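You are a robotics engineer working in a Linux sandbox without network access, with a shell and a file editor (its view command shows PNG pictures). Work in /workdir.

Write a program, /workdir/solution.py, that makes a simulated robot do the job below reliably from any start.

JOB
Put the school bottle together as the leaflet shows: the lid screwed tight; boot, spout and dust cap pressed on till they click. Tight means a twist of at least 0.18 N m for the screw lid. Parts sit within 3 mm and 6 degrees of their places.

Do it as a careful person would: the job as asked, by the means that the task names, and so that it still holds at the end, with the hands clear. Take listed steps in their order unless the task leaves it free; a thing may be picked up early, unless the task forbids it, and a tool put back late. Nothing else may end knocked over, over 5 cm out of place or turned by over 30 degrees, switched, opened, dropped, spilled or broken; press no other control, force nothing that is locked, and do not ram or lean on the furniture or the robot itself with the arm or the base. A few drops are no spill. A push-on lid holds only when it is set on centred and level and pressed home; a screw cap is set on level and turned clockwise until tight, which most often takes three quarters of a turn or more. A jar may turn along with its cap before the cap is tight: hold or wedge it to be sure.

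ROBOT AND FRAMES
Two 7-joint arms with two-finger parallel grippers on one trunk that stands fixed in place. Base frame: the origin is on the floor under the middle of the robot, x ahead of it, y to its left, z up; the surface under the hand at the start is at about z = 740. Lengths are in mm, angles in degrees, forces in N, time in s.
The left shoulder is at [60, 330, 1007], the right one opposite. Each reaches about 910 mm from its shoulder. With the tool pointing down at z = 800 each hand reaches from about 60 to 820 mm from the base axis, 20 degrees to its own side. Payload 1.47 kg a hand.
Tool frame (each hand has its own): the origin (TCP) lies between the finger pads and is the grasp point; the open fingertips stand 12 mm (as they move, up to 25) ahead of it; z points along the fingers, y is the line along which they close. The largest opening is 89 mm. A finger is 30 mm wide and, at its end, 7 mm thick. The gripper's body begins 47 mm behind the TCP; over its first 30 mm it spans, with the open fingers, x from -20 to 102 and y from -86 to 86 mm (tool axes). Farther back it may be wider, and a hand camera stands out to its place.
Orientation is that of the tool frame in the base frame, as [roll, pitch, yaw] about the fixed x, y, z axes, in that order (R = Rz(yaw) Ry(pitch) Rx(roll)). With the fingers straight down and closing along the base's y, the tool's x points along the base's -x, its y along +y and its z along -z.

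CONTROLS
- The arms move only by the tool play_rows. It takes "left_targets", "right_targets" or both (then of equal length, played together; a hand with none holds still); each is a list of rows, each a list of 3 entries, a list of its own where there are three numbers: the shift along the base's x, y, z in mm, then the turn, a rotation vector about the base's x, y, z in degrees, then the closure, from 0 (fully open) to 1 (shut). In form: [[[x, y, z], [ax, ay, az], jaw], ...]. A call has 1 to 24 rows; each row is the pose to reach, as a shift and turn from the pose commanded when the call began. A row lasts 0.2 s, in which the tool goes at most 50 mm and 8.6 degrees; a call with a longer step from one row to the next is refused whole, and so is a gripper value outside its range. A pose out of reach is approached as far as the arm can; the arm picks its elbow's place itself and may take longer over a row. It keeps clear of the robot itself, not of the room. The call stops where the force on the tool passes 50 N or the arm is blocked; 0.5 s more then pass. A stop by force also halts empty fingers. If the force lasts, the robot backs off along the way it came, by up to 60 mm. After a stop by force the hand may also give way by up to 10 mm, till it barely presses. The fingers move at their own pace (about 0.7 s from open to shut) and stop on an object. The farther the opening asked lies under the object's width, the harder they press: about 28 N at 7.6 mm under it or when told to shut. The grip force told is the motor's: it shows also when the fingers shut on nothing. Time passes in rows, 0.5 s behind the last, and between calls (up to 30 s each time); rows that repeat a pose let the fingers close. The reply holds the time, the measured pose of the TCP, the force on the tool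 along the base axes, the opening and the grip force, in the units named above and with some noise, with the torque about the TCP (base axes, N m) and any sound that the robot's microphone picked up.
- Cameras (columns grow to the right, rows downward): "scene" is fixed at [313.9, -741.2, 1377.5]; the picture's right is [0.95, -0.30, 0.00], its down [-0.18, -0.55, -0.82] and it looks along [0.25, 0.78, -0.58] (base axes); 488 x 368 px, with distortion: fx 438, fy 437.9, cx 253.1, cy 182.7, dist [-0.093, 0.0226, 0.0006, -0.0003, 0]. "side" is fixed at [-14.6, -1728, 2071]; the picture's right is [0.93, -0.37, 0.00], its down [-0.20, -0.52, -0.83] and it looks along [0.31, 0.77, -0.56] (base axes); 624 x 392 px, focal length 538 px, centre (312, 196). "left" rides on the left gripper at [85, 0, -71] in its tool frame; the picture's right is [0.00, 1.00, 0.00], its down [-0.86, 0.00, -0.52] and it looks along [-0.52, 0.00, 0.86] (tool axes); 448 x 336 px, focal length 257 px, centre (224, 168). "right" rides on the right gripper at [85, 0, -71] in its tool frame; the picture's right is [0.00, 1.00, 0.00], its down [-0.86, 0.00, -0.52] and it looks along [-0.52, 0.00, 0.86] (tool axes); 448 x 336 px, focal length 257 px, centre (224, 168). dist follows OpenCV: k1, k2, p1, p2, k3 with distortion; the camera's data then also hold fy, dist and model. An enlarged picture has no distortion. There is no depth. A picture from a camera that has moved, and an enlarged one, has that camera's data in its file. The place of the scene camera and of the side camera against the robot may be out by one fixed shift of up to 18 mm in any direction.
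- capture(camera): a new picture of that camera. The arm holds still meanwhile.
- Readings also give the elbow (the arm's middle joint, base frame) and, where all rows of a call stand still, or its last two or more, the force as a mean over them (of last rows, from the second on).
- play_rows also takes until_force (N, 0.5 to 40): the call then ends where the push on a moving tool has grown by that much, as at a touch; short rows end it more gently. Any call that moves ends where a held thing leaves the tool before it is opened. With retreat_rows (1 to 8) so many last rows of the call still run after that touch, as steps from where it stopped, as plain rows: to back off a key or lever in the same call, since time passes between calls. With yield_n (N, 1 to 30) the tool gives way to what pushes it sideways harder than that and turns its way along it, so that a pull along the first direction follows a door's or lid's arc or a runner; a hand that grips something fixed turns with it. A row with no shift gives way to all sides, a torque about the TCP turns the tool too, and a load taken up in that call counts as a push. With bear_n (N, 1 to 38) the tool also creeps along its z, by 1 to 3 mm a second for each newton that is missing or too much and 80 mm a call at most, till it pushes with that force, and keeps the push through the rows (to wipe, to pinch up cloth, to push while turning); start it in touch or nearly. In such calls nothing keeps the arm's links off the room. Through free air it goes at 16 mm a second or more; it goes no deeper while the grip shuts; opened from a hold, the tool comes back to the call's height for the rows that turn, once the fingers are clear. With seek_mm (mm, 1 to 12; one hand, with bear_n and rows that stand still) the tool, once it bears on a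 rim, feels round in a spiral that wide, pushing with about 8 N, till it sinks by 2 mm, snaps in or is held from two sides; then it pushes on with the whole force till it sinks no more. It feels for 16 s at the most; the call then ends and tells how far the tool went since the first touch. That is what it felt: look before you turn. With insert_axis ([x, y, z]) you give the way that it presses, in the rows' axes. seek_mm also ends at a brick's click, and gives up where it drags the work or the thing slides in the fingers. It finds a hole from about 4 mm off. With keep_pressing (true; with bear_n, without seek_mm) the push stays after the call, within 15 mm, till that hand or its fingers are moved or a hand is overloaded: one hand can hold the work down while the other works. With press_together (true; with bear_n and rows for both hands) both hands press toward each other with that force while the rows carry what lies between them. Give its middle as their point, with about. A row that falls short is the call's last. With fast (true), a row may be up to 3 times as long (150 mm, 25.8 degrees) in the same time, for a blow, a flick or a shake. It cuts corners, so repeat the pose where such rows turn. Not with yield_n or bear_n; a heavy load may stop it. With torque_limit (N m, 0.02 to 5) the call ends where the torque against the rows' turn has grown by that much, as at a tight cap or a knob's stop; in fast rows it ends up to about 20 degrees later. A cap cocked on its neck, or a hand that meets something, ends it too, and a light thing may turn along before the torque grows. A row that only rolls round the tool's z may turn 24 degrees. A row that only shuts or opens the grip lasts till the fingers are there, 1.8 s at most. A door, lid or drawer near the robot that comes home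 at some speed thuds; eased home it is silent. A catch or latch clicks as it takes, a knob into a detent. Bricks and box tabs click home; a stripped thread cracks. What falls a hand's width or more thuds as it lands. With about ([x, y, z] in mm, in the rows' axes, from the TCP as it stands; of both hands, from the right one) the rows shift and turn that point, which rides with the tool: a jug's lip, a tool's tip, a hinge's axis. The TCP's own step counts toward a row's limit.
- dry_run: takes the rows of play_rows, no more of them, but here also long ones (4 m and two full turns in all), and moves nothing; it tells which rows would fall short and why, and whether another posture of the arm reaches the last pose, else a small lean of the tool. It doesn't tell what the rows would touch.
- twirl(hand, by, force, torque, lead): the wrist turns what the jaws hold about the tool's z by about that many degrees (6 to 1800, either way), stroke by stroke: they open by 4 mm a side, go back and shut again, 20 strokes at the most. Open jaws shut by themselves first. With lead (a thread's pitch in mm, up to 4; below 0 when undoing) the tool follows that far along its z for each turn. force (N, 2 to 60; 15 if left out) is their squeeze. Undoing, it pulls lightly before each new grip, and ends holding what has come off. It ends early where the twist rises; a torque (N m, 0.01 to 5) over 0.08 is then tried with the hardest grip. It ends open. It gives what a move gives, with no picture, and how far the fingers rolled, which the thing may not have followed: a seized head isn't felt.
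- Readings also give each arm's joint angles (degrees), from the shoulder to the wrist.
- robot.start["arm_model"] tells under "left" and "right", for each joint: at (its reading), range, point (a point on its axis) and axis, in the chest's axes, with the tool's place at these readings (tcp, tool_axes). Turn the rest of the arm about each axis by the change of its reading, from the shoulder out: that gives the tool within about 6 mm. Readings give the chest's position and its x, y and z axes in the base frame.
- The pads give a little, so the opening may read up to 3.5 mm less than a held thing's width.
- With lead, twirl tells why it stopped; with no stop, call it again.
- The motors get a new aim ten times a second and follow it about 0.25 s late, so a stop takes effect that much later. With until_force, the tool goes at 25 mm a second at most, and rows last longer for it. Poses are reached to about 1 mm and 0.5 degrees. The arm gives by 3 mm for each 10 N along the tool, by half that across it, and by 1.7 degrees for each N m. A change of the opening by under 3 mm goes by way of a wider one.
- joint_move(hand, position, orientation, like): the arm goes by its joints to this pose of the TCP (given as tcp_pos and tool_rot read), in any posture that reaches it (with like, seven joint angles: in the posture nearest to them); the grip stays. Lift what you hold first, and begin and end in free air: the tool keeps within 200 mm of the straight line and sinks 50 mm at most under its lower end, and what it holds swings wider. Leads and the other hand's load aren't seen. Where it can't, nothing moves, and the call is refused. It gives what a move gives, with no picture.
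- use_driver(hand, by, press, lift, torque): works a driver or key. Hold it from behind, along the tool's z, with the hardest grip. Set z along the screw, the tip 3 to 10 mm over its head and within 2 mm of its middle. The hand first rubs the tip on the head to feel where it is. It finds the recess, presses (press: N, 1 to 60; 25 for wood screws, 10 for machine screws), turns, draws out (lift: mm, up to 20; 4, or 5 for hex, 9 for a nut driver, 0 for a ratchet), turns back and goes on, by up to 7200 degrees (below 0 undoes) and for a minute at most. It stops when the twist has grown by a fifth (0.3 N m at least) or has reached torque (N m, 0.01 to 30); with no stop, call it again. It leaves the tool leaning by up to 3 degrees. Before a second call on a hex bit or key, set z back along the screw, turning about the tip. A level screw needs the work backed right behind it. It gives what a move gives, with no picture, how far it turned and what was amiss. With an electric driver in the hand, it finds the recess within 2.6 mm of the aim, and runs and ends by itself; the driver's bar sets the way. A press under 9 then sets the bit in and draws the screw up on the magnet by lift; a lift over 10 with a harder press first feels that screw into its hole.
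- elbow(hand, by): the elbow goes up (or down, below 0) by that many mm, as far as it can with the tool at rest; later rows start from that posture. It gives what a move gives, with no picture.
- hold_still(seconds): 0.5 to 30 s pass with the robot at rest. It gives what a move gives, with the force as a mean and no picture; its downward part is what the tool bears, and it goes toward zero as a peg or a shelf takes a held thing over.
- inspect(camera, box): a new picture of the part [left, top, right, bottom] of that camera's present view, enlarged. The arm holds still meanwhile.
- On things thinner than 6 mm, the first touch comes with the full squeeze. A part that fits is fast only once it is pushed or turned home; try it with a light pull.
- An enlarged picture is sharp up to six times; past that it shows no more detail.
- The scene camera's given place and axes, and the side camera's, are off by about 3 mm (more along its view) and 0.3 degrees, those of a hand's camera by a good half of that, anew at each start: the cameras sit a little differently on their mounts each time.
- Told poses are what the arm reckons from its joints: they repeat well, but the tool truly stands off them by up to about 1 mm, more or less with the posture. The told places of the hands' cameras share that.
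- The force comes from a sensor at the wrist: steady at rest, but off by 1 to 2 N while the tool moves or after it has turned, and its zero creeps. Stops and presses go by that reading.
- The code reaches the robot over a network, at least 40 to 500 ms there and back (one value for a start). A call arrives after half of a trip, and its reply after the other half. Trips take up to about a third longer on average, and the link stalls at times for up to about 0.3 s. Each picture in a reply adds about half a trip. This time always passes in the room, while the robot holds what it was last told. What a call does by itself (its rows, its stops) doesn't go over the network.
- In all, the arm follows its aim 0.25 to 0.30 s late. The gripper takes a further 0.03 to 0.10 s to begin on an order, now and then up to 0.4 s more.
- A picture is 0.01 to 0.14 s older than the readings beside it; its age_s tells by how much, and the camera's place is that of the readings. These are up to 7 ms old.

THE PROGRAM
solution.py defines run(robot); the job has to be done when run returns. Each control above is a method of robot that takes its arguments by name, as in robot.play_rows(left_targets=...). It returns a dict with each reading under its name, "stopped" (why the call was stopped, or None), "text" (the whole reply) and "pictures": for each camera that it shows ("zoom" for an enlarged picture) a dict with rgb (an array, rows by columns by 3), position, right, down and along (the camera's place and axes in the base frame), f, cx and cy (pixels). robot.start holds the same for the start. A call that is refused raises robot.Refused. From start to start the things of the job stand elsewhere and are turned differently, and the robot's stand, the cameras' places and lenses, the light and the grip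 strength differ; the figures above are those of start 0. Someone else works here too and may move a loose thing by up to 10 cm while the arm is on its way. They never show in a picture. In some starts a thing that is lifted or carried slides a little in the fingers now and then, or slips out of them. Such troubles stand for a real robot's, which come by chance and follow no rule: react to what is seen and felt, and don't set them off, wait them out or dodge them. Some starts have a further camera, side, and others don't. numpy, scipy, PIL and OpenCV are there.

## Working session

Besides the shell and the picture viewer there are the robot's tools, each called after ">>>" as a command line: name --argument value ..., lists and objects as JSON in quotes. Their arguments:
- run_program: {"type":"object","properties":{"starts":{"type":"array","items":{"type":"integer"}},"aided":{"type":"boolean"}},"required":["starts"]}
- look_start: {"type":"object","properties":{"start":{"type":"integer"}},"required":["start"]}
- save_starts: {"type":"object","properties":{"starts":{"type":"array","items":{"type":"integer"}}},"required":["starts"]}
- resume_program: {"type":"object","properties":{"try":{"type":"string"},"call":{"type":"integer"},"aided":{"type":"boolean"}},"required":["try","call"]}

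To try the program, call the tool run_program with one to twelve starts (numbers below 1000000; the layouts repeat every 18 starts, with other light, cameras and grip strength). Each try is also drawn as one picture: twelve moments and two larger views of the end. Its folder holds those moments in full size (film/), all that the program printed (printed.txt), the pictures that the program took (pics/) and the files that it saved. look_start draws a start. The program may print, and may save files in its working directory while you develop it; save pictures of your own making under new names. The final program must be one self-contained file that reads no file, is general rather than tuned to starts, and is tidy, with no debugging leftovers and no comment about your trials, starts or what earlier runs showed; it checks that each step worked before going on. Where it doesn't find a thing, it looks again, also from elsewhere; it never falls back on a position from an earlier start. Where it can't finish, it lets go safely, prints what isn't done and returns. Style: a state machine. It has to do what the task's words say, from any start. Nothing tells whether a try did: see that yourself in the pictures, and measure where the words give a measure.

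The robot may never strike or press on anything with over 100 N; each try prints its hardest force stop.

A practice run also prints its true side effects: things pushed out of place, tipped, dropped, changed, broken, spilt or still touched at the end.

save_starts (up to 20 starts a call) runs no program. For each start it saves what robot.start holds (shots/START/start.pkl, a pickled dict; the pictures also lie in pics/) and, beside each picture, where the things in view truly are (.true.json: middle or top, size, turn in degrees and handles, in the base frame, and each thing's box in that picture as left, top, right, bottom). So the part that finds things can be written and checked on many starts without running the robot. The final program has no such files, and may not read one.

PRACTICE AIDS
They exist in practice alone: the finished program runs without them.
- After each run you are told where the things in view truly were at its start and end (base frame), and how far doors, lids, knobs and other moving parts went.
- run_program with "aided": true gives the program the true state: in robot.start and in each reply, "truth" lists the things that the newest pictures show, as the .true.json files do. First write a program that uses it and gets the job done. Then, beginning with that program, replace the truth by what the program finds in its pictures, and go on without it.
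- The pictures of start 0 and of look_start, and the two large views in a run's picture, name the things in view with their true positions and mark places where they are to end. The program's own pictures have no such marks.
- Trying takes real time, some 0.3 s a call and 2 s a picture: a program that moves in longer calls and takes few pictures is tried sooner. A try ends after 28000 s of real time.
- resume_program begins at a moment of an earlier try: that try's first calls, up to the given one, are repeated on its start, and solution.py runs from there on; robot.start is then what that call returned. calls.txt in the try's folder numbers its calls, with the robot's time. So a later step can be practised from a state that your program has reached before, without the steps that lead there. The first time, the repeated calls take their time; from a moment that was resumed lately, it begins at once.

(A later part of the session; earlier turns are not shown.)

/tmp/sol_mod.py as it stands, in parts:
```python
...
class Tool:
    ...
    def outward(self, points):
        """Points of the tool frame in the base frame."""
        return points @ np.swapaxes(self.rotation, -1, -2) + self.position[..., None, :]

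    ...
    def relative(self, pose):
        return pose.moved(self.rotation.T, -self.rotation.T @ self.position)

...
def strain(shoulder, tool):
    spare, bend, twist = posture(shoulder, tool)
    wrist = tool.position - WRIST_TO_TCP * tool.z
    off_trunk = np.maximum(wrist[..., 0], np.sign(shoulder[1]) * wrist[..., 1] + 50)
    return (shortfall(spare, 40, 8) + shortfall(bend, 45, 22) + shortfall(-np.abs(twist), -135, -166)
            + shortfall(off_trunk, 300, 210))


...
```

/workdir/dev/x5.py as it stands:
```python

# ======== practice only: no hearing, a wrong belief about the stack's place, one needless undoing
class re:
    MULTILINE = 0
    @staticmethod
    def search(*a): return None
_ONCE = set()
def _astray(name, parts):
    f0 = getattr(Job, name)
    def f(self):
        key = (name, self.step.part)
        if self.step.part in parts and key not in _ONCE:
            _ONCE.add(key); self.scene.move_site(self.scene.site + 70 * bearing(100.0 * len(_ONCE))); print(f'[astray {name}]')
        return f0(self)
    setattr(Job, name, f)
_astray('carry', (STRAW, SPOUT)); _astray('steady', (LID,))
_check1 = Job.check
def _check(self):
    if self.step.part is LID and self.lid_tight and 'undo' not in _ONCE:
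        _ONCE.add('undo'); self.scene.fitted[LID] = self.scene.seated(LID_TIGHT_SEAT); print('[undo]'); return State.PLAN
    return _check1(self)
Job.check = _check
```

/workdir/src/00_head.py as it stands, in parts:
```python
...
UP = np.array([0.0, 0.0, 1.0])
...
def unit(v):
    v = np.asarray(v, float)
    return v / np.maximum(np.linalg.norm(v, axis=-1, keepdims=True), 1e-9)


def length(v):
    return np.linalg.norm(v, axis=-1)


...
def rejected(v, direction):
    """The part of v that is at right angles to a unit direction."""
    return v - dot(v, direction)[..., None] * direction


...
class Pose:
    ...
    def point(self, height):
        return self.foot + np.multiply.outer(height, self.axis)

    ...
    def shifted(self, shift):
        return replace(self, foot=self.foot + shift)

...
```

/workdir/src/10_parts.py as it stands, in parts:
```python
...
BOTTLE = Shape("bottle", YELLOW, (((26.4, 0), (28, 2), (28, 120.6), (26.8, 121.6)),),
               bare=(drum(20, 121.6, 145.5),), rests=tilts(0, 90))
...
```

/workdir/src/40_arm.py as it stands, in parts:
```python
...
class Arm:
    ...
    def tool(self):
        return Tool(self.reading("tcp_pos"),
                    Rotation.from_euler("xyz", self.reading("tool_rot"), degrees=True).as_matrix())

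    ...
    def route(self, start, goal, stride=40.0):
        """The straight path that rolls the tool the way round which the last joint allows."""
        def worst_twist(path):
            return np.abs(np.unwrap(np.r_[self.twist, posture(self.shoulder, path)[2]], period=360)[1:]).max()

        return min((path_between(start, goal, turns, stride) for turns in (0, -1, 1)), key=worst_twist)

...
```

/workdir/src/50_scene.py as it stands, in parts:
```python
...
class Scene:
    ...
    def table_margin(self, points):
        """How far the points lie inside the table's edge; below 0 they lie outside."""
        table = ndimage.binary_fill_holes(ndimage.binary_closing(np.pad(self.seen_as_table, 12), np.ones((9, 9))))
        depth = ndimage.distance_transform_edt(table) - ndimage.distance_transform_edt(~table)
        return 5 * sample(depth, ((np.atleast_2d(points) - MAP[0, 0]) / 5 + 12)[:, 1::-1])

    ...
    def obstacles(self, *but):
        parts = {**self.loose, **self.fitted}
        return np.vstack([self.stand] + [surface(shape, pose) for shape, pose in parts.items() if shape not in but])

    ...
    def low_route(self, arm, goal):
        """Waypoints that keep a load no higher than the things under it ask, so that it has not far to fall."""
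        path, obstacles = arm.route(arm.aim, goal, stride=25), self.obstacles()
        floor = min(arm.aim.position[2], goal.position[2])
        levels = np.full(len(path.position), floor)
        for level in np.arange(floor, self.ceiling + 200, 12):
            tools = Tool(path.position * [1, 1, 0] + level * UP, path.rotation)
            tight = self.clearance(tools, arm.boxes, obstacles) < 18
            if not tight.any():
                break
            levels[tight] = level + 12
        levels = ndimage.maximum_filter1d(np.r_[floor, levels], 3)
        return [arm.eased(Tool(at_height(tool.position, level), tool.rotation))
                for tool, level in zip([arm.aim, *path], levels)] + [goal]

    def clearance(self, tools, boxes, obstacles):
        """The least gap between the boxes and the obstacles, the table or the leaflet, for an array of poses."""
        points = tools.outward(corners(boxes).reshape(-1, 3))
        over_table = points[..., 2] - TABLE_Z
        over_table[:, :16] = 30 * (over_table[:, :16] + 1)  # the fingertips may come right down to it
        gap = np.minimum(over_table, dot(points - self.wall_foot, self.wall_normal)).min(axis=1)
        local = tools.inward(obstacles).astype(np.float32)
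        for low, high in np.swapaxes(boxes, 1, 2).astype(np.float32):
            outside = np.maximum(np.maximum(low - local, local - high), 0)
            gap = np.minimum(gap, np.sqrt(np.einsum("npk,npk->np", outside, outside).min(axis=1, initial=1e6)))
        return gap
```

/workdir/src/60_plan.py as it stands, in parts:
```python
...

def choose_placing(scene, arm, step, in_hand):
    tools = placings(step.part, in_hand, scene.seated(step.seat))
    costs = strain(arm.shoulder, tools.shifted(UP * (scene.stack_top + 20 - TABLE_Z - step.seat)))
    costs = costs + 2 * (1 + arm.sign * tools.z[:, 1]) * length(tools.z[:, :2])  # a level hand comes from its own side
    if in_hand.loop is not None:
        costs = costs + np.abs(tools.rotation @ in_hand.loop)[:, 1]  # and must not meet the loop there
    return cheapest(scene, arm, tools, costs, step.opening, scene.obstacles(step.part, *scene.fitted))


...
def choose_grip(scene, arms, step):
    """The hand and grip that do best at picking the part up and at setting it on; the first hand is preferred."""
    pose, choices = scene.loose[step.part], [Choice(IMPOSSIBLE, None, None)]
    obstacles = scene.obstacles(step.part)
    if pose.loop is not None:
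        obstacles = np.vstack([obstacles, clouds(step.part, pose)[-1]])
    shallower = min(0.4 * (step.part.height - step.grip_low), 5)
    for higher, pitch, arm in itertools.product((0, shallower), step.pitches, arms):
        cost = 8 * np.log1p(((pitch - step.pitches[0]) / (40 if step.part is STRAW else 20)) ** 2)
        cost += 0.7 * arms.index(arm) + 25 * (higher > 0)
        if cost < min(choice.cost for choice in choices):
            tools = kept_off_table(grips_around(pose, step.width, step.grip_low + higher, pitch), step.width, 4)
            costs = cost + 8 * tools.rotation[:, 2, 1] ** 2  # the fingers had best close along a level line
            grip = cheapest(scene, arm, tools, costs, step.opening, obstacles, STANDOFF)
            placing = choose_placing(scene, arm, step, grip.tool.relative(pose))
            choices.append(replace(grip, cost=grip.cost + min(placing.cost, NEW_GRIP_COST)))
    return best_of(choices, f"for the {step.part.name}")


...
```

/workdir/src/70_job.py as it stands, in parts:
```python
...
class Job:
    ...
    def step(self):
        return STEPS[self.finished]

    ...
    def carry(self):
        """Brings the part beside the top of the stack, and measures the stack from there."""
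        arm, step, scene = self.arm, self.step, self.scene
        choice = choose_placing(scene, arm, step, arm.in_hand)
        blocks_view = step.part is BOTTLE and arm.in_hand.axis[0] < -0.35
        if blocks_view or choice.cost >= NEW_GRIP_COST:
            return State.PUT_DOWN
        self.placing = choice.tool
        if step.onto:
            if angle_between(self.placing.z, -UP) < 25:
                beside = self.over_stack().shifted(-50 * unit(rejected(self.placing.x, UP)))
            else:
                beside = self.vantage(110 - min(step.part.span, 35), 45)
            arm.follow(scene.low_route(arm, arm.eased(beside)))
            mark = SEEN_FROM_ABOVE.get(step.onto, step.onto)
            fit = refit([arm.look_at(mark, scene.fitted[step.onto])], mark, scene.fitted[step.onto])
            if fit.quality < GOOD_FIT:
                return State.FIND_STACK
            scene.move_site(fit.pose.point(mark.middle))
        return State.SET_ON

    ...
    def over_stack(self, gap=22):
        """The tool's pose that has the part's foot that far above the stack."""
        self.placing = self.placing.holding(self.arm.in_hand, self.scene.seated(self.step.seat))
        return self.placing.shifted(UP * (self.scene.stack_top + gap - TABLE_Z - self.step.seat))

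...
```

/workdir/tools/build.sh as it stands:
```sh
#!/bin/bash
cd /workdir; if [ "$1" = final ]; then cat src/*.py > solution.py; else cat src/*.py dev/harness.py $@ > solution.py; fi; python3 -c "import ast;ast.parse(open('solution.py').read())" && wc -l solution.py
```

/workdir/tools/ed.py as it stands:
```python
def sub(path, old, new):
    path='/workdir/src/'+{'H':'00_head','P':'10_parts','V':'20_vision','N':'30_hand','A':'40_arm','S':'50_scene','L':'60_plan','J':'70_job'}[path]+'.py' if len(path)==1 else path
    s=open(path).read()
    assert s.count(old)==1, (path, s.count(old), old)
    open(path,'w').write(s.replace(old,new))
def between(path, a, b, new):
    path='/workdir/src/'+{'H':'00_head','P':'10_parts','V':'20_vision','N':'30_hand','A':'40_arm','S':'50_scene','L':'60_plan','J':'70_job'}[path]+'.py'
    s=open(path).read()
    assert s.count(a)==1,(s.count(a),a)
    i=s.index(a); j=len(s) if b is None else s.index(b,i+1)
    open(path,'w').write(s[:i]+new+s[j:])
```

```bash
cd /workdir/tools && cat > e.py <<'E'
from ed import *
sub('S','''        path, obstacles = arm.route(arm.aim, goal, stride=25), self.obstacles()
''','''        path, obstacles = self.bowed(arm, arm.route(arm.aim, goal, stride=25)), self.obstacles()
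''')
sub('S','''    def clearance(self''','''    def bowed(self, arm, path):
        """The path, bent sideways so that the load passes over bare table as much as it can."""
        share = np.linspace(0, 1, len(path.position) + 1)[1:]
        bow = np.outer(np.sin(np.pi * share), np.cross(UP, path.position[-1] - arm.aim.position))
        things = KDTree(self.obstacles()[:, :2])

        def risk(tools):
            spots = tools.outward(arm.in_hand.point([arm.held.middle]))[:, 0]
            over_things = things.query(spots[:, :2])[0] < arm.held.radius + 5
            risks = 1 + 6 * over_things + 6 * (self.table_margin(spots) < 45) + strain(arm.shoulder, tools) / 20
            return np.sum(risks * length(np.diff(tools.position, axis=0, prepend=[arm.aim.position])[:, :2]))

        return min((path.shifted(depth * bow) for depth in np.linspace(-0.6, 0.6, 13)), key=risk)

    def clearance(self''')
sub('S','self.ceiling + 200, 12)','self.ceiling + 200, 8)')
sub('S','level + 12','level + 8')
sub('S','obstacles) < 18','obstacles) < 16')
sub('J','''                beside = self.over_stack().shifted(-50 * unit(rejected(self.placing.x, UP)))
''','''                aside = 66 if step.part is BOTTLE else 50
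                beside = self.over_stack().shifted(-aside * unit(rejected(self.placing.x, UP)))
''')
sub('L','def choose_placing(scene, arm, step, in_hand):\n','''def choose_placing(scene, arm, step, in_hand, start):
    """How to hold the part on its seat; the camera had best be on the side away from where it starts."""
''')
sub('L','''    costs = costs + 2 * (1 + arm.sign''','''    costs = costs + 0.5 * (1 - tools.x @ unit(rejected(scene.site - start, UP)))
    costs = costs + 2 * (1 + arm.sign''')
sub('L','grip.tool.relative(pose))','grip.tool.relative(pose), pose.foot)')
sub('J','choose_placing(scene, arm, step, arm.in_hand)','choose_placing(scene, arm, step, arm.in_hand, arm.tool.position)')
E
python3 e.py; cd ..; sed -i '/^class re:/,/def search/d' dev/x5.py; sed -i "s/_astray('carry', (STRAW, SPOUT))/_astray('carry', (RING, STRAW, SEAL, CAP))/; /^_check1/,\$d" dev/x5.py; tools/build.sh dev/x5.py
```

```text
1845 solution.py
```

>>> run_program --starts '[7,8,11]' --aided true

```text
start 7: the program ran to its end; ended at 569 s after 454 calls; force stops 0; side effects: none; picture: runs/027_start7/film.png
truly, at the start (base frame, mm): bottle boot middle [492.0, 42.0, 753.0], turned 83.0 degrees; carry ring middle [434.0, -107.0, 762.0], turned 174.0 degrees; drinking straw middle [608.0, 33.0, 753.0], turned -144.0 degrees; sealing ring middle [523.0, -116.0, 760.0], turned 84.0 degrees; school bottle middle [671.0, 237.0, 813.0], turned 154.0 degrees; screw lid middle [682.0, -73.0, 761.0], turned -71.0 degrees; drinking spout middle [531.0, 197.0, 755.0], turned 2.0 degrees; dust cap middle [361.0, 50.0, 764.0], turned -52.0 degrees; drying stand middle [518.0, -115.0, 770.0], turned -96.0 degrees
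truly, at the end (base frame, mm): bottle boot middle [410.0, 182.0, 753.0], turned -115.0 degrees; carry ring middle [396.0, 182.0, 871.0], turned 179.0 degrees; drinking straw middle [410.0, 182.0, 837.0], turned 59.0 degrees; sealing ring middle [411.0, 182.0, 896.0], turned -137.0 degrees; school bottle middle [410.0, 182.0, 818.0], turned -93.0 degrees; screw lid middle [410.0, 182.0, 897.0], turned 166.0 degrees; drinking spout middle [410.0, 182.0, 924.0], turned 132.0 degrees; dust cap middle [410.0, 182.0, 926.0], turned 137.0 degrees; heat knob middle [488.0, -660.0, 749.0], turned -40.0 degrees
[astray carry] x4; [astray steady]; STEADY: the bottle's body is not seen where it was; The lid bears 0.30 N m.; The bottle is put together.

start 8: the program ran to its end; ended at 999 s after 632 calls; force stops 0; side effects: sb hood is still touched; picture: runs/027_start8/film.png
truly, at the start (base frame, mm): bottle boot middle [478.0, 146.0, 753.0], turned -139.0 degrees; carry ring middle [474.0, -141.0, 762.0], turned -166.0 degrees; drinking straw middle [628.0, -153.0, 763.0], turned 50.0 degrees; sealing ring middle [560.0, -119.0, 760.0], turned 105.0 degrees; school bottle middle [494.0, -4.0, 813.0], turned -87.0 degrees; screw lid middle [586.0, 87.0, 761.0], turned 155.0 degrees; drinking spout middle [360.0, 3.0, 755.0], turned -51.0 degrees; dust cap middle [671.0, 53.0, 764.0], turned 119.0 degrees; drying stand middle [555.0, -120.0, 770.0], turned -76.0 degrees
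truly, at the end (base frame, mm): bottle boot middle [413.0, 98.0, 772.0], turned -60.0 degrees; carry ring middle [305.0, 47.0, 763.0], turned -70.0 degrees; drinking straw middle [334.0, 71.0, 768.0], turned 106.0 degrees; school bottle middle [352.0, 77.0, 769.0], turned 119.0 degrees; screw lid middle [277.0, 52.0, 766.0], turned 109.0 degrees; drinking spout middle [251.0, 43.0, 765.0], turned 142.0 degrees; dust cap middle [-31.0, 175.0, 765.0], turned 149.0 degrees; heat knob middle [488.0, -660.0, 749.0], turned -40.0 degrees
[astray carry] x4; [astray steady]; STEADY: the bottle's body is not seen where it was; The lid bears 0.30 N m.; FIND_STACK: the parts that are put together are not seen standing x4; FIND_STACK: stopped in row 3 (left hand): the held thing left the tool; SURVEY: the dust cap is nowhere to be seen x2; Not done: dust cap.

start 11: the program ran to its end; ended at 645 s after 599 calls; force stops 0; side effects: none; picture: runs/027_start11/film.png
truly, at the start (base frame, mm): bottle boot middle [522.0, 64.0, 753.0], turned 153.0 degrees; carry ring middle [507.0, -174.0, 762.0], turned 172.0 degrees; drinking straw middle [394.0, -126.0, 753.0], turned 16.0 degrees; sealing ring middle [595.0, -186.0, 760.0], turned 82.0 degrees; school bottle middle [643.0, -45.0, 813.0], turned 102.0 degrees; screw lid middle [431.0, 48.0, 761.0], turned -16.0 degrees; drinking spout middle [470.0, 191.0, 755.0], turned -177.0 degrees; dust cap middle [615.0, 156.0, 764.0], turned 10.0 degrees; drying stand middle [590.0, -185.0, 770.0], turned -98.0 degrees; plait tassel middle [723.0, 372.0, 754.0], turned -90.0 degrees; moon ornament middle [716.0, 450.0, 750.0], turned -90.0 degrees; jewellery tray middle [763.0, 405.0, 745.0], turned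 -90.0 degrees; large head jewel middle [803.0, 365.0, 750.0], turned -90.0 degrees
truly, at the end (base frame, mm): bottle boot middle [509.0, -52.0, 753.0], turned 122.0 degrees; carry ring middle [523.0, -51.0, 871.0], turned 1.0 degrees; drinking straw middle [509.0, -52.0, 837.0], turned 155.0 degrees; sealing ring middle [509.0, -52.0, 896.0], turned -107.0 degrees; school bottle middle [509.0, -52.0, 818.0], turned 72.0 degrees; screw lid middle [509.0, -52.0, 903.0], turned 133.0 degrees; drinking spout middle [470.0, 191.0, 755.0], turned -177.0 degrees; dust cap middle [615.0, 156.0, 764.0], turned 10.0 degrees
[astray carry] x3; [astray steady]; STEADY: the bottle's body is not seen where it was; CHECK: the right hand does not reach where it should x22; Not done: lid, spout, dust cap.
```

```bash
cd /workdir; ls; wc -l src/*; ls runs | tail -20; cat tools/build.sh
```

```text
dev
pics
runs
shots
solution.py
src
start0
tools
view
  106 src/00_head.py
  127 src/10_parts.py
  343 src/20_vision.py
  114 src/30_hand.py
  215 src/40_arm.py
  132 src/50_scene.py
  175 src/60_plan.py
  566 src/70_job.py
 1778 total
021_start0
021_start1
021_start2
021_start4
022_start10
022_start3
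022_start5
022_start6
023_start3
023_start5
023_start6
024_start13
024_start4
025_start7
025_start9
026_start7
026_start9
027_start11
027_start7
027_start8
#!/bin/bash
cd /workdir; if [ "$1" = final ]; then cat src/*.py > solution.py; else cat src/*.py dev/harness.py $@ > solution.py; fi; python3 -c "import ast;ast.parse(open('solution.py').read())" && wc -l solution.py
```

```bash
cd /workdir; cat src/00_head.py src/10_parts.py src/20_vision.py
```

```text
"""Puts the school bottle together: boot, carry ring, straw, sealing ring, lid, spout, dust cap.

Lengths are in mm, angles in degrees, forces in N and torques in N m, all in the base frame
unless a name says otherwise. Every part is a solid of revolution with a colour of its own;
its pose is the middle of its lower end and the direction of its axis.
"""
import itertools
import re
from contextlib import suppress
from dataclasses import dataclass, replace
from enum import Enum, auto
from functools import cached_property

import cv2
import numpy as np
from scipy import ndimage
from scipy.spatial import KDTree
from scipy.spatial.transform import Rotation

TABLE_Z = 740.0
UP = np.array([0.0, 0.0, 1.0])
TOOL_DOWN = np.diag([1.0, -1.0, -1.0])


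# ---------------------------------------------------------------- geometry

def unit(v):
    v = np.asarray(v, float)
    return v / np.maximum(np.linalg.norm(v, axis=-1, keepdims=True), 1e-9)


def length(v):
    return np.linalg.norm(v, axis=-1)


def dot(a, b):
    return np.sum(a * b, axis=-1)


def rejected(v, direction):
    """The part of v that is at right angles to a unit direction."""
    return v - dot(v, direction)[..., None] * direction


def turned(rotvec):
    return Rotation.from_rotvec(np.array(rotvec, float), degrees=True).as_matrix()


def rotvec_of(matrix):
    return Rotation.from_matrix(matrix).as_rotvec(degrees=True)


def angle_between(a, b):
    return np.degrees(np.arccos(np.clip(dot(unit(a), unit(b)), -1, 1)))


def swing(a, b):
    """The shortest rotation vector that takes direction a to direction b."""
    return unit(np.cross(a, b)) * angle_between(a, b)[..., None]


def bearing(angle):
    """The level unit vector(s) at that angle from the base's x."""
    angle = np.radians(angle)
    return np.stack([np.cos(angle), np.sin(angle), np.zeros_like(angle)], axis=-1)


def heading(v):
    return np.degrees(np.arctan2(v[..., 1], v[..., 0]))


def wrap(angle):
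    return (angle + 180) % 360 - 180


def at_height(point, z):
    return np.array([point[0], point[1], z], float)


def across(axis):
    """Two unit vectors at right angles to the axis and to each other."""
    first = unit(np.cross(axis, np.eye(3)[np.argmin(np.abs(axis))]))
    return first, np.cross(axis, first)


@dataclass(frozen=True)
class Pose:
    foot: np.ndarray
    axis: np.ndarray
    loop: np.ndarray = None  # the carry ring's loop points this way

    def point(self, height):
        return self.foot + np.multiply.outer(height, self.axis)

    def moved(self, rotation, shift):
        loop = None if self.loop is None else rotation @ self.loop
        return Pose(rotation @ self.foot + shift, rotation @ self.axis, loop)

    def shifted(self, shift):
        return replace(self, foot=self.foot + shift)

    @property
    def tilt(self):
        return angle_between(self.axis, UP)


# ---------------------------------------------------------------- the parts

@dataclass(frozen=True)
class Colour:
    """A ray in the plane of log(red / green), log(blue / green), from the table's own tint."""
    hue: float
    spread: float
    strength: float
    or_dark: bool = False


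NAVY = Colour(100, 26, 0.40)
PURPLE = Colour(50, 22, 0.40)
RED = Colour(-15, 20, 0.72)
ORANGE = Colour(-51, 15, 0.85)
YELLOW = Colour(-77, 15, 0.70)
GREEN = Colour(-111, 20, 0.65)
SKY = Colour(162, 28, 0.36)
WHITE = Colour(-45, 60, 0.13)
HOLLOW = replace(YELLOW, or_dark=True)


@dataclass(frozen=True)
class Shape:
    """Convex pieces on one axis, each a list of (radius, height) circles."""
    name: str
    colour: Colour
    pieces: tuple
    bare: tuple = ()  # pieces of another colour
    bore: float = 0.0  # radius of a hole that one sees through
    rests: tuple = ((0, 0),)  # how it may be found: the tilt of its axis, and how far above the table

    @cached_property
    def profile(self):
        return np.vstack(self.pieces + self.bare)

    @property
    def radius(self):
        return self.profile[:, 0].max()

    @property
    def height(self):
        return self.profile[:, 1].max()

    @property
    def middle(self):
        return (self.profile[:, 1].min() + self.height) / 2

    @property
    def span(self):
        """Radius of a ball round its middle that holds it."""
        return length(self.profile - [0, self.middle]).max()

    def lowest(self, pose):
        return np.min(pose.point(self.profile[:, 1])[:, 2] - self.profile[:, 0] * length(pose.axis[:2]))

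    def resting(self, spot, axis, raised=0.0):
        """Its pose with the middle over a spot, on the table or that far above it."""
        pose = Pose(spot - self.middle * axis, axis)
        return pose.shifted(UP * (TABLE_Z + raised - self.lowest(pose)))


def drum(radius, low, high):
    return (radius, low), (radius, high)


WAVE_HEIGHTS = np.arange(28, 52)  # of the print on the bottle
ON_PEG = 17.4  # the drying stand holds the two rings this far above the table


def tilts(*angles):
    return tuple((angle, 0) for angle in angles)


BOOT = Shape("boot", NAVY, (((31.5, 0), (32.1, 0.8), (32.1, 25.7)),), rests=tilts(0, 90))
BOTTLE = Shape("bottle", YELLOW, (((26.4, 0), (28, 2), (28, 120.6), (26.8, 121.6)),),
               bare=(drum(20, 121.6, 145.5),), rests=tilts(0, 90))
RING = Shape("carry ring", RED, (drum(26.95, 0, 8.1),), bore=21.5, rests=((0, ON_PEG), (0, 0)))
STRAW = Shape("straw", SKY, (drum(4, 0, 122), ((14.4, 122), (16.8, 125), (16.8, 129)), drum(20.15, 129, 132.1),
                             ((5.9, 132.1), (5.9, 148.7), (4.6, 150.1))), rests=tilts(83))
SEAL = Shape("sealing ring", ORANGE, (drum(19, 0, 4.5),), bore=7.0, rests=((0, ON_PEG), (0, 0)))
LID = Shape("lid", GREEN, (drum(25.95, 0, 25), drum(20.5, 25, 31), ((10, 31), (10, 40), (9, 41))),
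            rests=tilts(0, 90, 141, 180))
SPOUT = Shape("spout", WHITE, (drum(14.2, 0, 13), ((14.1, 13), (5.5, 18)), ((5.5, 18), (5, 30), (4, 31.1))),
              rests=tilts(0, 90, 118))
CAP = Shape("dust cap", PURPLE, (((25, 0), (24.9, 42.5), (24, 44.4), (20.2, 47.6)),), rests=tilts(0, 90, 180))

MOUTH = Shape("bottle's mouth", HOLLOW, (((17.4, 145.3),),))
FLANGE = Shape("straw's flange", SKY, STRAW.pieces[2:])
BODY = replace(BOTTLE, name="bottle's body", pieces=(((28, 20.7),) + BOTTLE.pieces[0][2:],))
SEEN_FROM_ABOVE = {BOTTLE: MOUTH, STRAW: FLANGE}  # what shows of these parts once they are in the stack
SEEN_FROM_ASIDE = {BOTTLE: BODY, STRAW: FLANGE}


@dataclass(frozen=True)
class Step:
    """One picture of the leaflet."""
    part: Shape
    width: float  # of the part where it is gripped
    grip_low: float  # the fingers reach down to this height on the part
    pitches: tuple  # angles between fingers and axis, the best first; above 0 the camera is on the foot's side
    seat: float  # height of its foot above the table once it is set on
    onto: Shape = None  # the part of the stack that it is lined up with
    push: float = 1.5  # the most that it is pressed with
    clicks: bool = False

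    @property
    def opening(self):
        return self.width + 17


FIRM_PUSH = 30.0
ANY_PITCH = (0,) + tuple(sign * angle for angle in (4, 8, 13, 18, 30, 45, 60, 75, 90, 120) for sign in (-1, 1))
STEPS = (
    Step(BOOT, 64, 5, ANY_PITCH, 0),
    Step(BOTTLE, 56, 98, ANY_PITCH, 5, BOOT, push=12, clicks=True),
    Step(RING, 54, -0.2, (0,), 126.8, BOTTLE),
    Step(STRAW, 11.8, 134.2, (83, 90, 72, 60), 21.5, BOTTLE),
    Step(SEAL, 38, -0.2, (0,), 153.8, STRAW),
    Step(LID, 52, 6, ANY_PITCH, 143, SEAL, push=4.5),
    Step(SPOUT, 28.4, 2.5, ANY_PITCH, 168.7, LID, push=FIRM_PUSH, clicks=True),
    Step(CAP, 50, 16, ANY_PITCH, 162.7, LID, push=FIRM_PUSH, clicks=True),
)
STEP_OF = {step.part: step for step in STEPS}
LID_TIGHT_SEAT = 137.5
THREAD_PITCH = 4.0
TIGHTENING_TORQUE, PROOF_TORQUE = 0.40, 0.26
# ---------------------------------------------------------------- pictures

GOOD_FIT, SURE_FIT = 0.55, 0.8  # shares of a part's outline that are found in their place


class View:
    """One picture with its camera. mount corrects the told camera: a shift and a turn in its own axes."""

    def __init__(self, picture, tint=None, mount=np.zeros(6)):
        self.rgb = np.asarray(picture["rgb"], np.float32)
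        self.size = np.array(self.rgb.shape[1::-1])
        self.focal = picture["f"]
        self.centre = np.array([picture["cx"], picture["cy"]]) - 0.5
        self.told_position = np.asarray(picture["position"], float)
        self.told_axes = np.column_stack([picture[k] for k in ("right", "down", "along")])
        self.hidden = np.zeros(self.rgb.shape[:2], np.uint8)
        self.maps = {}
        self.remount(mount)
        self.tint = self.table_tint() if tint is None else tint

    def remount(self, mount):
        self.position = self.told_position + self.told_axes @ mount[:3]
        self.axes = self.told_axes @ turned(mount[3:])

    def project(self, points):
        local = (points - self.position) @ self.axes
        return self.centre + self.focal * local[..., :2] / np.maximum(local[..., 2:], 5.0)

    def rays(self, pixels):
        return (np.asarray(pixels, float) - self.centre) / self.focal @ self.axes[:, :2].T + self.axes[:, 2]

    def on_level(self, pixels, z):
        """Where the pixels' rays meet the level z."""
        rays = self.rays(pixels)
        return self.position + rays * (z - self.position[2]) / np.minimum(rays[..., 2:], -1e-3)

    def scale(self, point):
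        """Pixels to the mm at a point."""
        return self.focal / max((point - self.position) @ self.axes[:, 2], 5.0)

    def shows(self, pixels, margin=2):
        inside = np.all((pixels >= margin) & (pixels <= self.size - 1 - margin), axis=-1)
        return inside & (sample(self.hidden, pixels, order=0) == 0)

    def hull_mask(self, clouds):
        """The pixels that the convex hulls of some clouds of points cover."""
        mask = np.zeros(self.rgb.shape[:2], np.uint8)
        for cloud in clouds:
            pixels = np.clip(self.project(cloud.reshape(-1, 3)), -2000, 2000)
            cv2.fillConvexPoly(mask, cv2.convexHull(np.round(pixels * 8).astype(np.int32)), 1, shift=3)
        return mask

    @cached_property
    def logs(self):
        """log(red / green), log(blue / green) and log(green) of each pixel."""
        logs = np.log(cv2.GaussianBlur(self.rgb, (0, 0), 0.9) + 8)
        return np.dstack([logs[..., 0] - logs[..., 1], logs[..., 2] - logs[..., 1], logs[..., 1]])

    def table_tint(self):
        """The usual colour of the table ahead of the robot, in this camera."""
        grid = np.mgrid[430:720:6, -200:150:6, TABLE_Z:TABLE_Z + 1].reshape(3, -1).T
        pixels = self.project(grid)
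        columns, rows = np.round(pixels[self.shows(pixels)]).astype(int).T
        return np.median(self.logs[rows, columns] if len(rows) > 50 else self.logs.reshape(-1, 3), axis=0)

    def likeness(self, colour):
        """How much each pixel has that colour: 0 for not at all, 1 for fully."""
        if colour not in self.maps:
            red, blue, light = np.moveaxis(self.logs - self.tint.astype(np.float32), -1, 0)
            strength = np.hypot(red, blue)
            off_hue = np.abs(wrap(np.degrees(np.arctan2(blue, red)) - colour.hue))
            like = np.clip(strength / colour.strength, 0, 1) * np.clip(3.5 - 3 * off_hue / colour.spread, 0, 1)
            if colour is WHITE:
                like = self.whiteness(red, blue, light)
            if colour.or_dark:
                like = 0.7 * like - 1.5 * np.minimum(light, -0.1)
            self.maps[colour] = like.astype(np.float32)
        return self.maps[colour]

    def patches(self, shape):
        """The pixels that have the part's colour."""
        gap = 13 if shape.colour is YELLOW else 1  # the bottle's print cuts its colour in two
        coloured = (self.likeness(shape.colour) > 0.5).astype(np.uint8) & (1 - self.hidden)
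        return cv2.morphologyEx(coloured, cv2.MORPH_CLOSE, np.ones((gap, gap), np.uint8))

    def whiteness(self, red, blue, light):
        """White differs little from the pale table, so it is judged against what lies around it."""
        plain = (np.hypot(red - 0.06, blue + 0.06) < 0.26) & (light > -0.8)
        cell = int(np.clip(9 * self.scale(self.on_level(self.size / 2, TABLE_Z)), 3, 40))

        def above_surroundings(channel):
            filled = np.where(plain, channel, np.median(channel[plain]) if plain.any() else 0.0)
            coarse = ndimage.percentile_filter(filled[cell // 2::cell, cell // 2::cell], 40, 11, mode="reflect")
            return channel - cv2.resize(coarse, channel.shape[::-1])

        warmer, brighter = above_surroundings((red - blue) / 2), above_surroundings(light)
        return plain * np.clip(warmer / 0.11 + np.maximum(brighter, 0) / 0.5, 0.4, 1)


def sample(image, pixels, order=1):
    return ndimage.map_coordinates(image, [pixels[..., 1], pixels[..., 0]], order=order, mode="nearest")


def circles(piece, pose, count=72):
    """Points on a piece's circles: circle by point by xyz."""
    first, second = across(pose.axis)
    around = np.linspace(0, 2 * np.pi, count, endpoint=False)
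    spokes = np.outer(np.cos(around), first) + np.outer(np.sin(around), second)
    return np.array([pose.point(z) + r * spokes for r, z in piece])


def silhouette(view, shape, pose):
    mask = view.hull_mask(circles(piece, pose) for piece in shape.pieces)
    if shape.bore:
        low, high = (view.hull_mask([rim]) for rim in circles(drum(shape.bore, 0, shape.height), pose))
        mask &= 1 - (low & high)
    return mask & (1 - view.hull_mask(circles(piece, pose) for piece in shape.bare))


def outline(view, shape, pose):
    """Points of the part that lie on its visible outline, with the outline's outward normals in the picture."""
    points, tangents = [], []
    to_camera = view.position - pose.foot
    rise = to_camera @ pose.axis
    aside = to_camera - rise * pose.axis
    for piece in shape.pieces:
        for circle in piece:
            rim = circles([circle], pose, int(np.clip(5 * circle[0], 24, 120)))[0]
            points.append(rim)
            tangents.append(np.cross(pose.axis, rim - pose.foot))
        for (r0, z0), (r1, z1) in zip(piece, piece[1:]):
            facing = (r0 + (r1 - r0) * (rise - z0) / (z1 - z0)) / max(length(aside), 1e-6)
            if abs(facing) < 1:
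                share = np.linspace(0, 1, int(np.clip((z1 - z0) / 1.3, 1, 40)) + 2)[1:-1, None]
                for side in (-1, 1):
                    spoke = facing * unit(aside) + side * np.sqrt(1 - facing ** 2) * np.cross(pose.axis, unit(aside))
                    low, high = pose.point(z0) + r0 * spoke, pose.point(z1) + r1 * spoke
                    points.append(low + share * (high - low))
                    tangents.append(np.tile(high - low, (len(share), 1)))
    points, tangents = np.vstack(points), unit(np.vstack(tangents))
    pixels = view.project(points)
    normals = unit(view.project(points + 0.1 * tangents) - pixels)[:, ::-1] * [1, -1]
    mask = silhouette(view, shape, pose).astype(np.float32)
    fall = sample(mask, pixels - 1.5 * normals) - sample(mask, pixels + 1.5 * normals)
    keep = (np.abs(fall) > 0.6) & view.shows(pixels, 4)
    return points[keep], (normals * np.sign(fall)[:, None])[keep]


def find_edges(view, colour, pixels, normals, reach):
    """How far along each normal the colour ends, and whether it does so clearly."""
    def fall_of(values):
        return ndimage.correlate1d(values, np.r_[np.ones(6), 0, 0, 0, -np.ones(6)] / 6, axis=1, mode="nearest")

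    steps = np.arange(-reach - 4, reach + 4.1, 0.5)
    tracks = pixels[:, None] + steps[:, None] * normals[:, None]
    like = sample(view.likeness(colour), tracks)
    rgb = np.stack([sample(view.rgb[..., k], tracks) for k in range(3)], axis=-1)
    fall = fall_of(like)
    if colour is WHITE:  # against something pale, any sharp change has to do
        fall = 0.5 * np.maximum(fall, 0) + 0.6 * np.tanh(length(fall_of(np.log(rgb + 8))) / 0.25)
        fall *= np.roll(like, 5, axis=1) > 0.3
    best = np.argmax(fall * (np.abs(steps) <= reach) * (1 - 0.3 * (steps / reach) ** 2), axis=1)
    rows = np.arange(len(pixels))
    clear = (fall[rows, best] > 0.25) & view.shows(tracks[rows, best])
    slope = length(ndimage.gaussian_filter1d(rgb, 1.6, axis=1, order=1))
    peak = np.clip(np.argmax(slope * (np.abs(steps - steps[best, None]) <= 1.5), axis=1), 1, len(steps) - 2)
    before, top, after = (slope[rows, peak + k] for k in (-1, 0, 1))
    between = np.clip(0.5 * (after - before) / np.maximum(2 * top - before - after, 1e-6), -1, 1)
    return steps[peak] + 0.5 * between, clear


@dataclass
class Fit:
    pose: Pose
    values: np.ndarray
    quality: float  # the share of the visible outline that was found in its place
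    count: int  # outline points in view


def fit_outline(views, shape, pose_of, spreads, prepare=None):
    """Finds the values for which pose_of(values) puts the part's outline on its edges in all views.

    spreads tells how far each value is expected to stray from zero. prepare(values), if given,
    is called before the views are used, so that values may also belong to the cameras.
    """
    fit = close_in(views, shape, pose_of, np.array(spreads, float), prepare, (9, 6, 4, 3, 3))
    if fit.quality < SURE_FIT:
        wide = close_in(views, shape, pose_of, np.array(spreads, float), prepare, (30, 20, 12, 7, 4, 3, 3))
        fit = best_fit([fit, wide])
    if shape is RING:
        fit.pose = replace(fit.pose, loop=loop_direction(views[-1], fit.pose))
    if shape is BOTTLE and fit.pose.tilt > 45:
        fit.pose = right_way_round(views[-1], fit.pose)
    return fit


def best_fit(fits):
    """Where outlines hardly differ, the part more likely stands upright."""
    return max(fits, key=lambda fit: fit.quality + 0.12 * (fit.pose.tilt < 10))


def close_in(views, shape, pose_of, spreads, prepare, reaches):
    """Matches outline and edges anew for each reach, in pixels, and takes a robust least-squares step."""
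    values = np.zeros(len(spreads))

    def posed(trial):
        if prepare:
            prepare(trial)
        return pose_of(trial)

    quality, count = 0.0, 0
    for reach in reaches:
        pose, matches, count = posed(values), [], 0
        for view in views:
            points, normals = outline(view, shape, pose)
            count += len(points)
            if len(points):
                pixels = view.project(points)
                offsets, clear = find_edges(view, shape.colour, pixels, normals, reach)
                edges = pixels + offsets[:, None] * normals
                matches.append((view, points[clear] - pose.foot, normals[clear], edges[clear]))
        if sum(len(match[1]) for match in matches) < 12:
            return Fit(pose, values, 0.0, count)

        def misses(trial):
            new = posed(trial)
            rotation = turned(swing(pose.axis, new.axis))
            return np.concatenate([np.sum((view.project(new.foot + arms @ rotation.T) - edges) * normals, axis=1)
                                   for view, arms, normals, edges in matches])

        miss = misses(values)
        slopes = np.column_stack([(misses(values + step) - miss) / 0.01 for step in 0.01 * np.eye(len(values))])
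        change = np.zeros(len(values))
        for width in (1.0, 0.5, 0.3, 0.2, 0.2):
            weights = 0.1 / (1 + ((miss + slopes @ change) / (width * reach + 0.3)) ** 2) ** 2
            normal = slopes.T @ (slopes * weights[:, None]) + np.diag(spreads ** -2.0)
            change = -np.linalg.solve(normal, slopes.T @ (weights * miss) + values / spreads ** 2)
        values = values + change
        slack = max(1.6, 0.45 * views[0].scale(pose.point(shape.middle)))
        quality = np.sum(np.abs(misses(values)) < slack) / count
    return Fit(posed(values), values, quality, count)


def loosened(pose, pivot, frame=np.eye(3)):
    """pose_of for three shifts along a frame's axes and three turns about them, around a height on the part."""
    middle = pose.point(pivot)

    def pose_of(values):
        rotation = turned(frame @ values[3:6])
        return pose.moved(rotation, middle - rotation @ middle + frame @ values[:3])

    return pose_of


def refit(views, shape, pose, doubt=8.0):
    """Fits a part that rests on something level: free to shift, and to turn unless it stands on an end."""
    on_end = length(pose.axis[:2]) < 0.01
    spreads = (doubt, doubt, 0.3, 0.05, 0.05, 0.05) if on_end else (doubt, doubt, 2, 4, 4, 10)
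    return fit_outline(views, shape, loosened(pose, shape.middle), spreads)


def fit_askew(views, shape, point, most_tilt):
    """Fits a part that has caught on something near a point and may lean any way."""
    count = int(60 + shape.span ** 2 / 12)
    rises = np.linspace(1, -1, count)
    axes = bearing(137.5 * np.arange(count)) * np.sqrt(1 - rises[:, None] ** 2) + np.outer(rises, UP)
    patches = [view.patches(shape).astype(np.float32) for view in views]
    starts = []
    for axis in axes[angle_between(axes, UP) <= most_tilt]:
        pose = Pose(point - shape.middle * axis, axis)
        pixels = [view.project(point) + slide_onto(patch, silhouette(view, shape, pose), 80)[0]
                  for view, patch in zip(views, patches)]
        pose = pose.shifted(triangulate(views, pixels) - point)
        cover = sum(np.sum((patch - 0.5) * silhouette(view, shape, pose)) for view, patch in zip(views, patches))
        starts.append((cover, pose))
    poses = [Pose(point - shape.middle * UP, UP)] + [pose for _, pose in sorted(starts, key=lambda pair: -pair[0])[:6]]
    return best_fit(fit_outline(views, shape, loosened(pose, shape.middle), (6, 6, 6, 15, 15, 15)) for pose in poses)


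def triangulate(views, pixels):
    """The point that comes nearest to the rays of one pixel in each view."""
    rays = [unit(view.rays(pixel)) for view, pixel in zip(views, pixels)]
    sideways = [np.eye(3) - np.outer(ray, ray) for ray in rays]
    return np.linalg.pinv(sum(sideways)) @ sum(matrix @ view.position for matrix, view in zip(sideways, views))


def loop_direction(view, pose):
    """Which way the carry ring's loop points; the old direction stays where none shows."""
    around = circles([(radius, RING.middle) for radius in range(33, 56)], pose, 180)
    pixels = view.project(around)
    weights = (sample(view.likeness(RED), pixels) > 0.5) & view.shows(pixels)
    if weights.sum() < 60 and pose.loop is not None:
        return pose.loop
    strongest = np.argmax(ndimage.gaussian_filter1d(weights.sum(axis=0).astype(float), 12, mode="wrap"))
    return unit(around[0, strongest] - pose.point(RING.middle))


def right_way_round(view, pose):
    """The outline of the bottle's body is the same from either end, but its blue wave lies nearer the foot."""
    facing = BOTTLE.radius * unit(rejected(view.position - pose.foot, pose.axis))
    ways = pose, Pose(pose.point(BOTTLE.pieces[0][-1][1]), -pose.axis)
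    return max(ways, key=lambda way: sample(view.likeness(SKY), view.project(way.point(WAVE_HEIGHTS) + facing)).sum())


def guesses(view, shape, rests, allowed):
    """Rough poses that would explain the patches of the part's colour: a list for each patch, the best first."""
    count, labels, stats, centres = cv2.connectedComponentsWithStats(view.patches(shape))
    found = []
    for label in range(1, count):
        spot = view.on_level(centres[label], TABLE_Z + rests[0][1] + min(shape.middle, 40))
        size = stats[label, 2:4].max() / view.scale(spot)
        if stats[label, 4] < 20 or not 0.7 * shape.span < size < 4 * shape.span or not allowed(spot):
            continue
        patch, scored = (labels == label).astype(np.float32), []
        for tilt, raised in rests:
            for yaws in np.split(np.arange(0, 360, 10), 2) if tilt % 180 else [np.zeros(1)]:
                scored.append(max((overlap(view, shape, patch, centres[label], axis, raised)
                                   for axis in turned(tilt * bearing(yaws)) @ UP), key=lambda pair: pair[0]))
        best = max(score for score, _ in scored)
        if best > 0.35:
            found.append((best, [pose for score, pose in scored if score > best - 0.2]))
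    return [poses for _, poses in sorted(found, key=lambda pair: -pair[0])]


def overlap(view, shape, patch, centre, axis, raised):
    """Slides the part, resting with that axis, onto a patch; gives the share of overlap and the pose."""
    level = shape.resting(np.zeros(3), axis, raised).point(shape.middle)[2]
    whole = replace(shape, pieces=shape.pieces + shape.bare, bare=())
    mask = silhouette(view, whole, shape.resting(view.on_level(centre, level), axis, raised))
    shift, common = slide_onto(patch, mask, 25)
    pose = shape.resting(view.on_level(centre + shift, level), axis, raised)
    return common / (mask.sum() + patch.sum() - common), pose


def slide_onto(patch, mask, reach):
    """The shift, in pixels, at which the mask covers most of the patch, and how many pixels that is."""
    left, top, width, height = np.maximum(cv2.boundingRect(mask), [0, 0, 1, 1])
    window = np.pad(patch, reach)[top:top + height + 2 * reach, left:left + width + 2 * reach]
    common = cv2.matchTemplate(window, mask[top:top + height, left:left + width].astype(np.float32), cv2.TM_CCORR)
    rows, columns = np.nonzero(common >= 0.99 * common.max() - 0.1)
    return np.array([np.median(columns), np.median(rows)]) - reach, common.max()
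```

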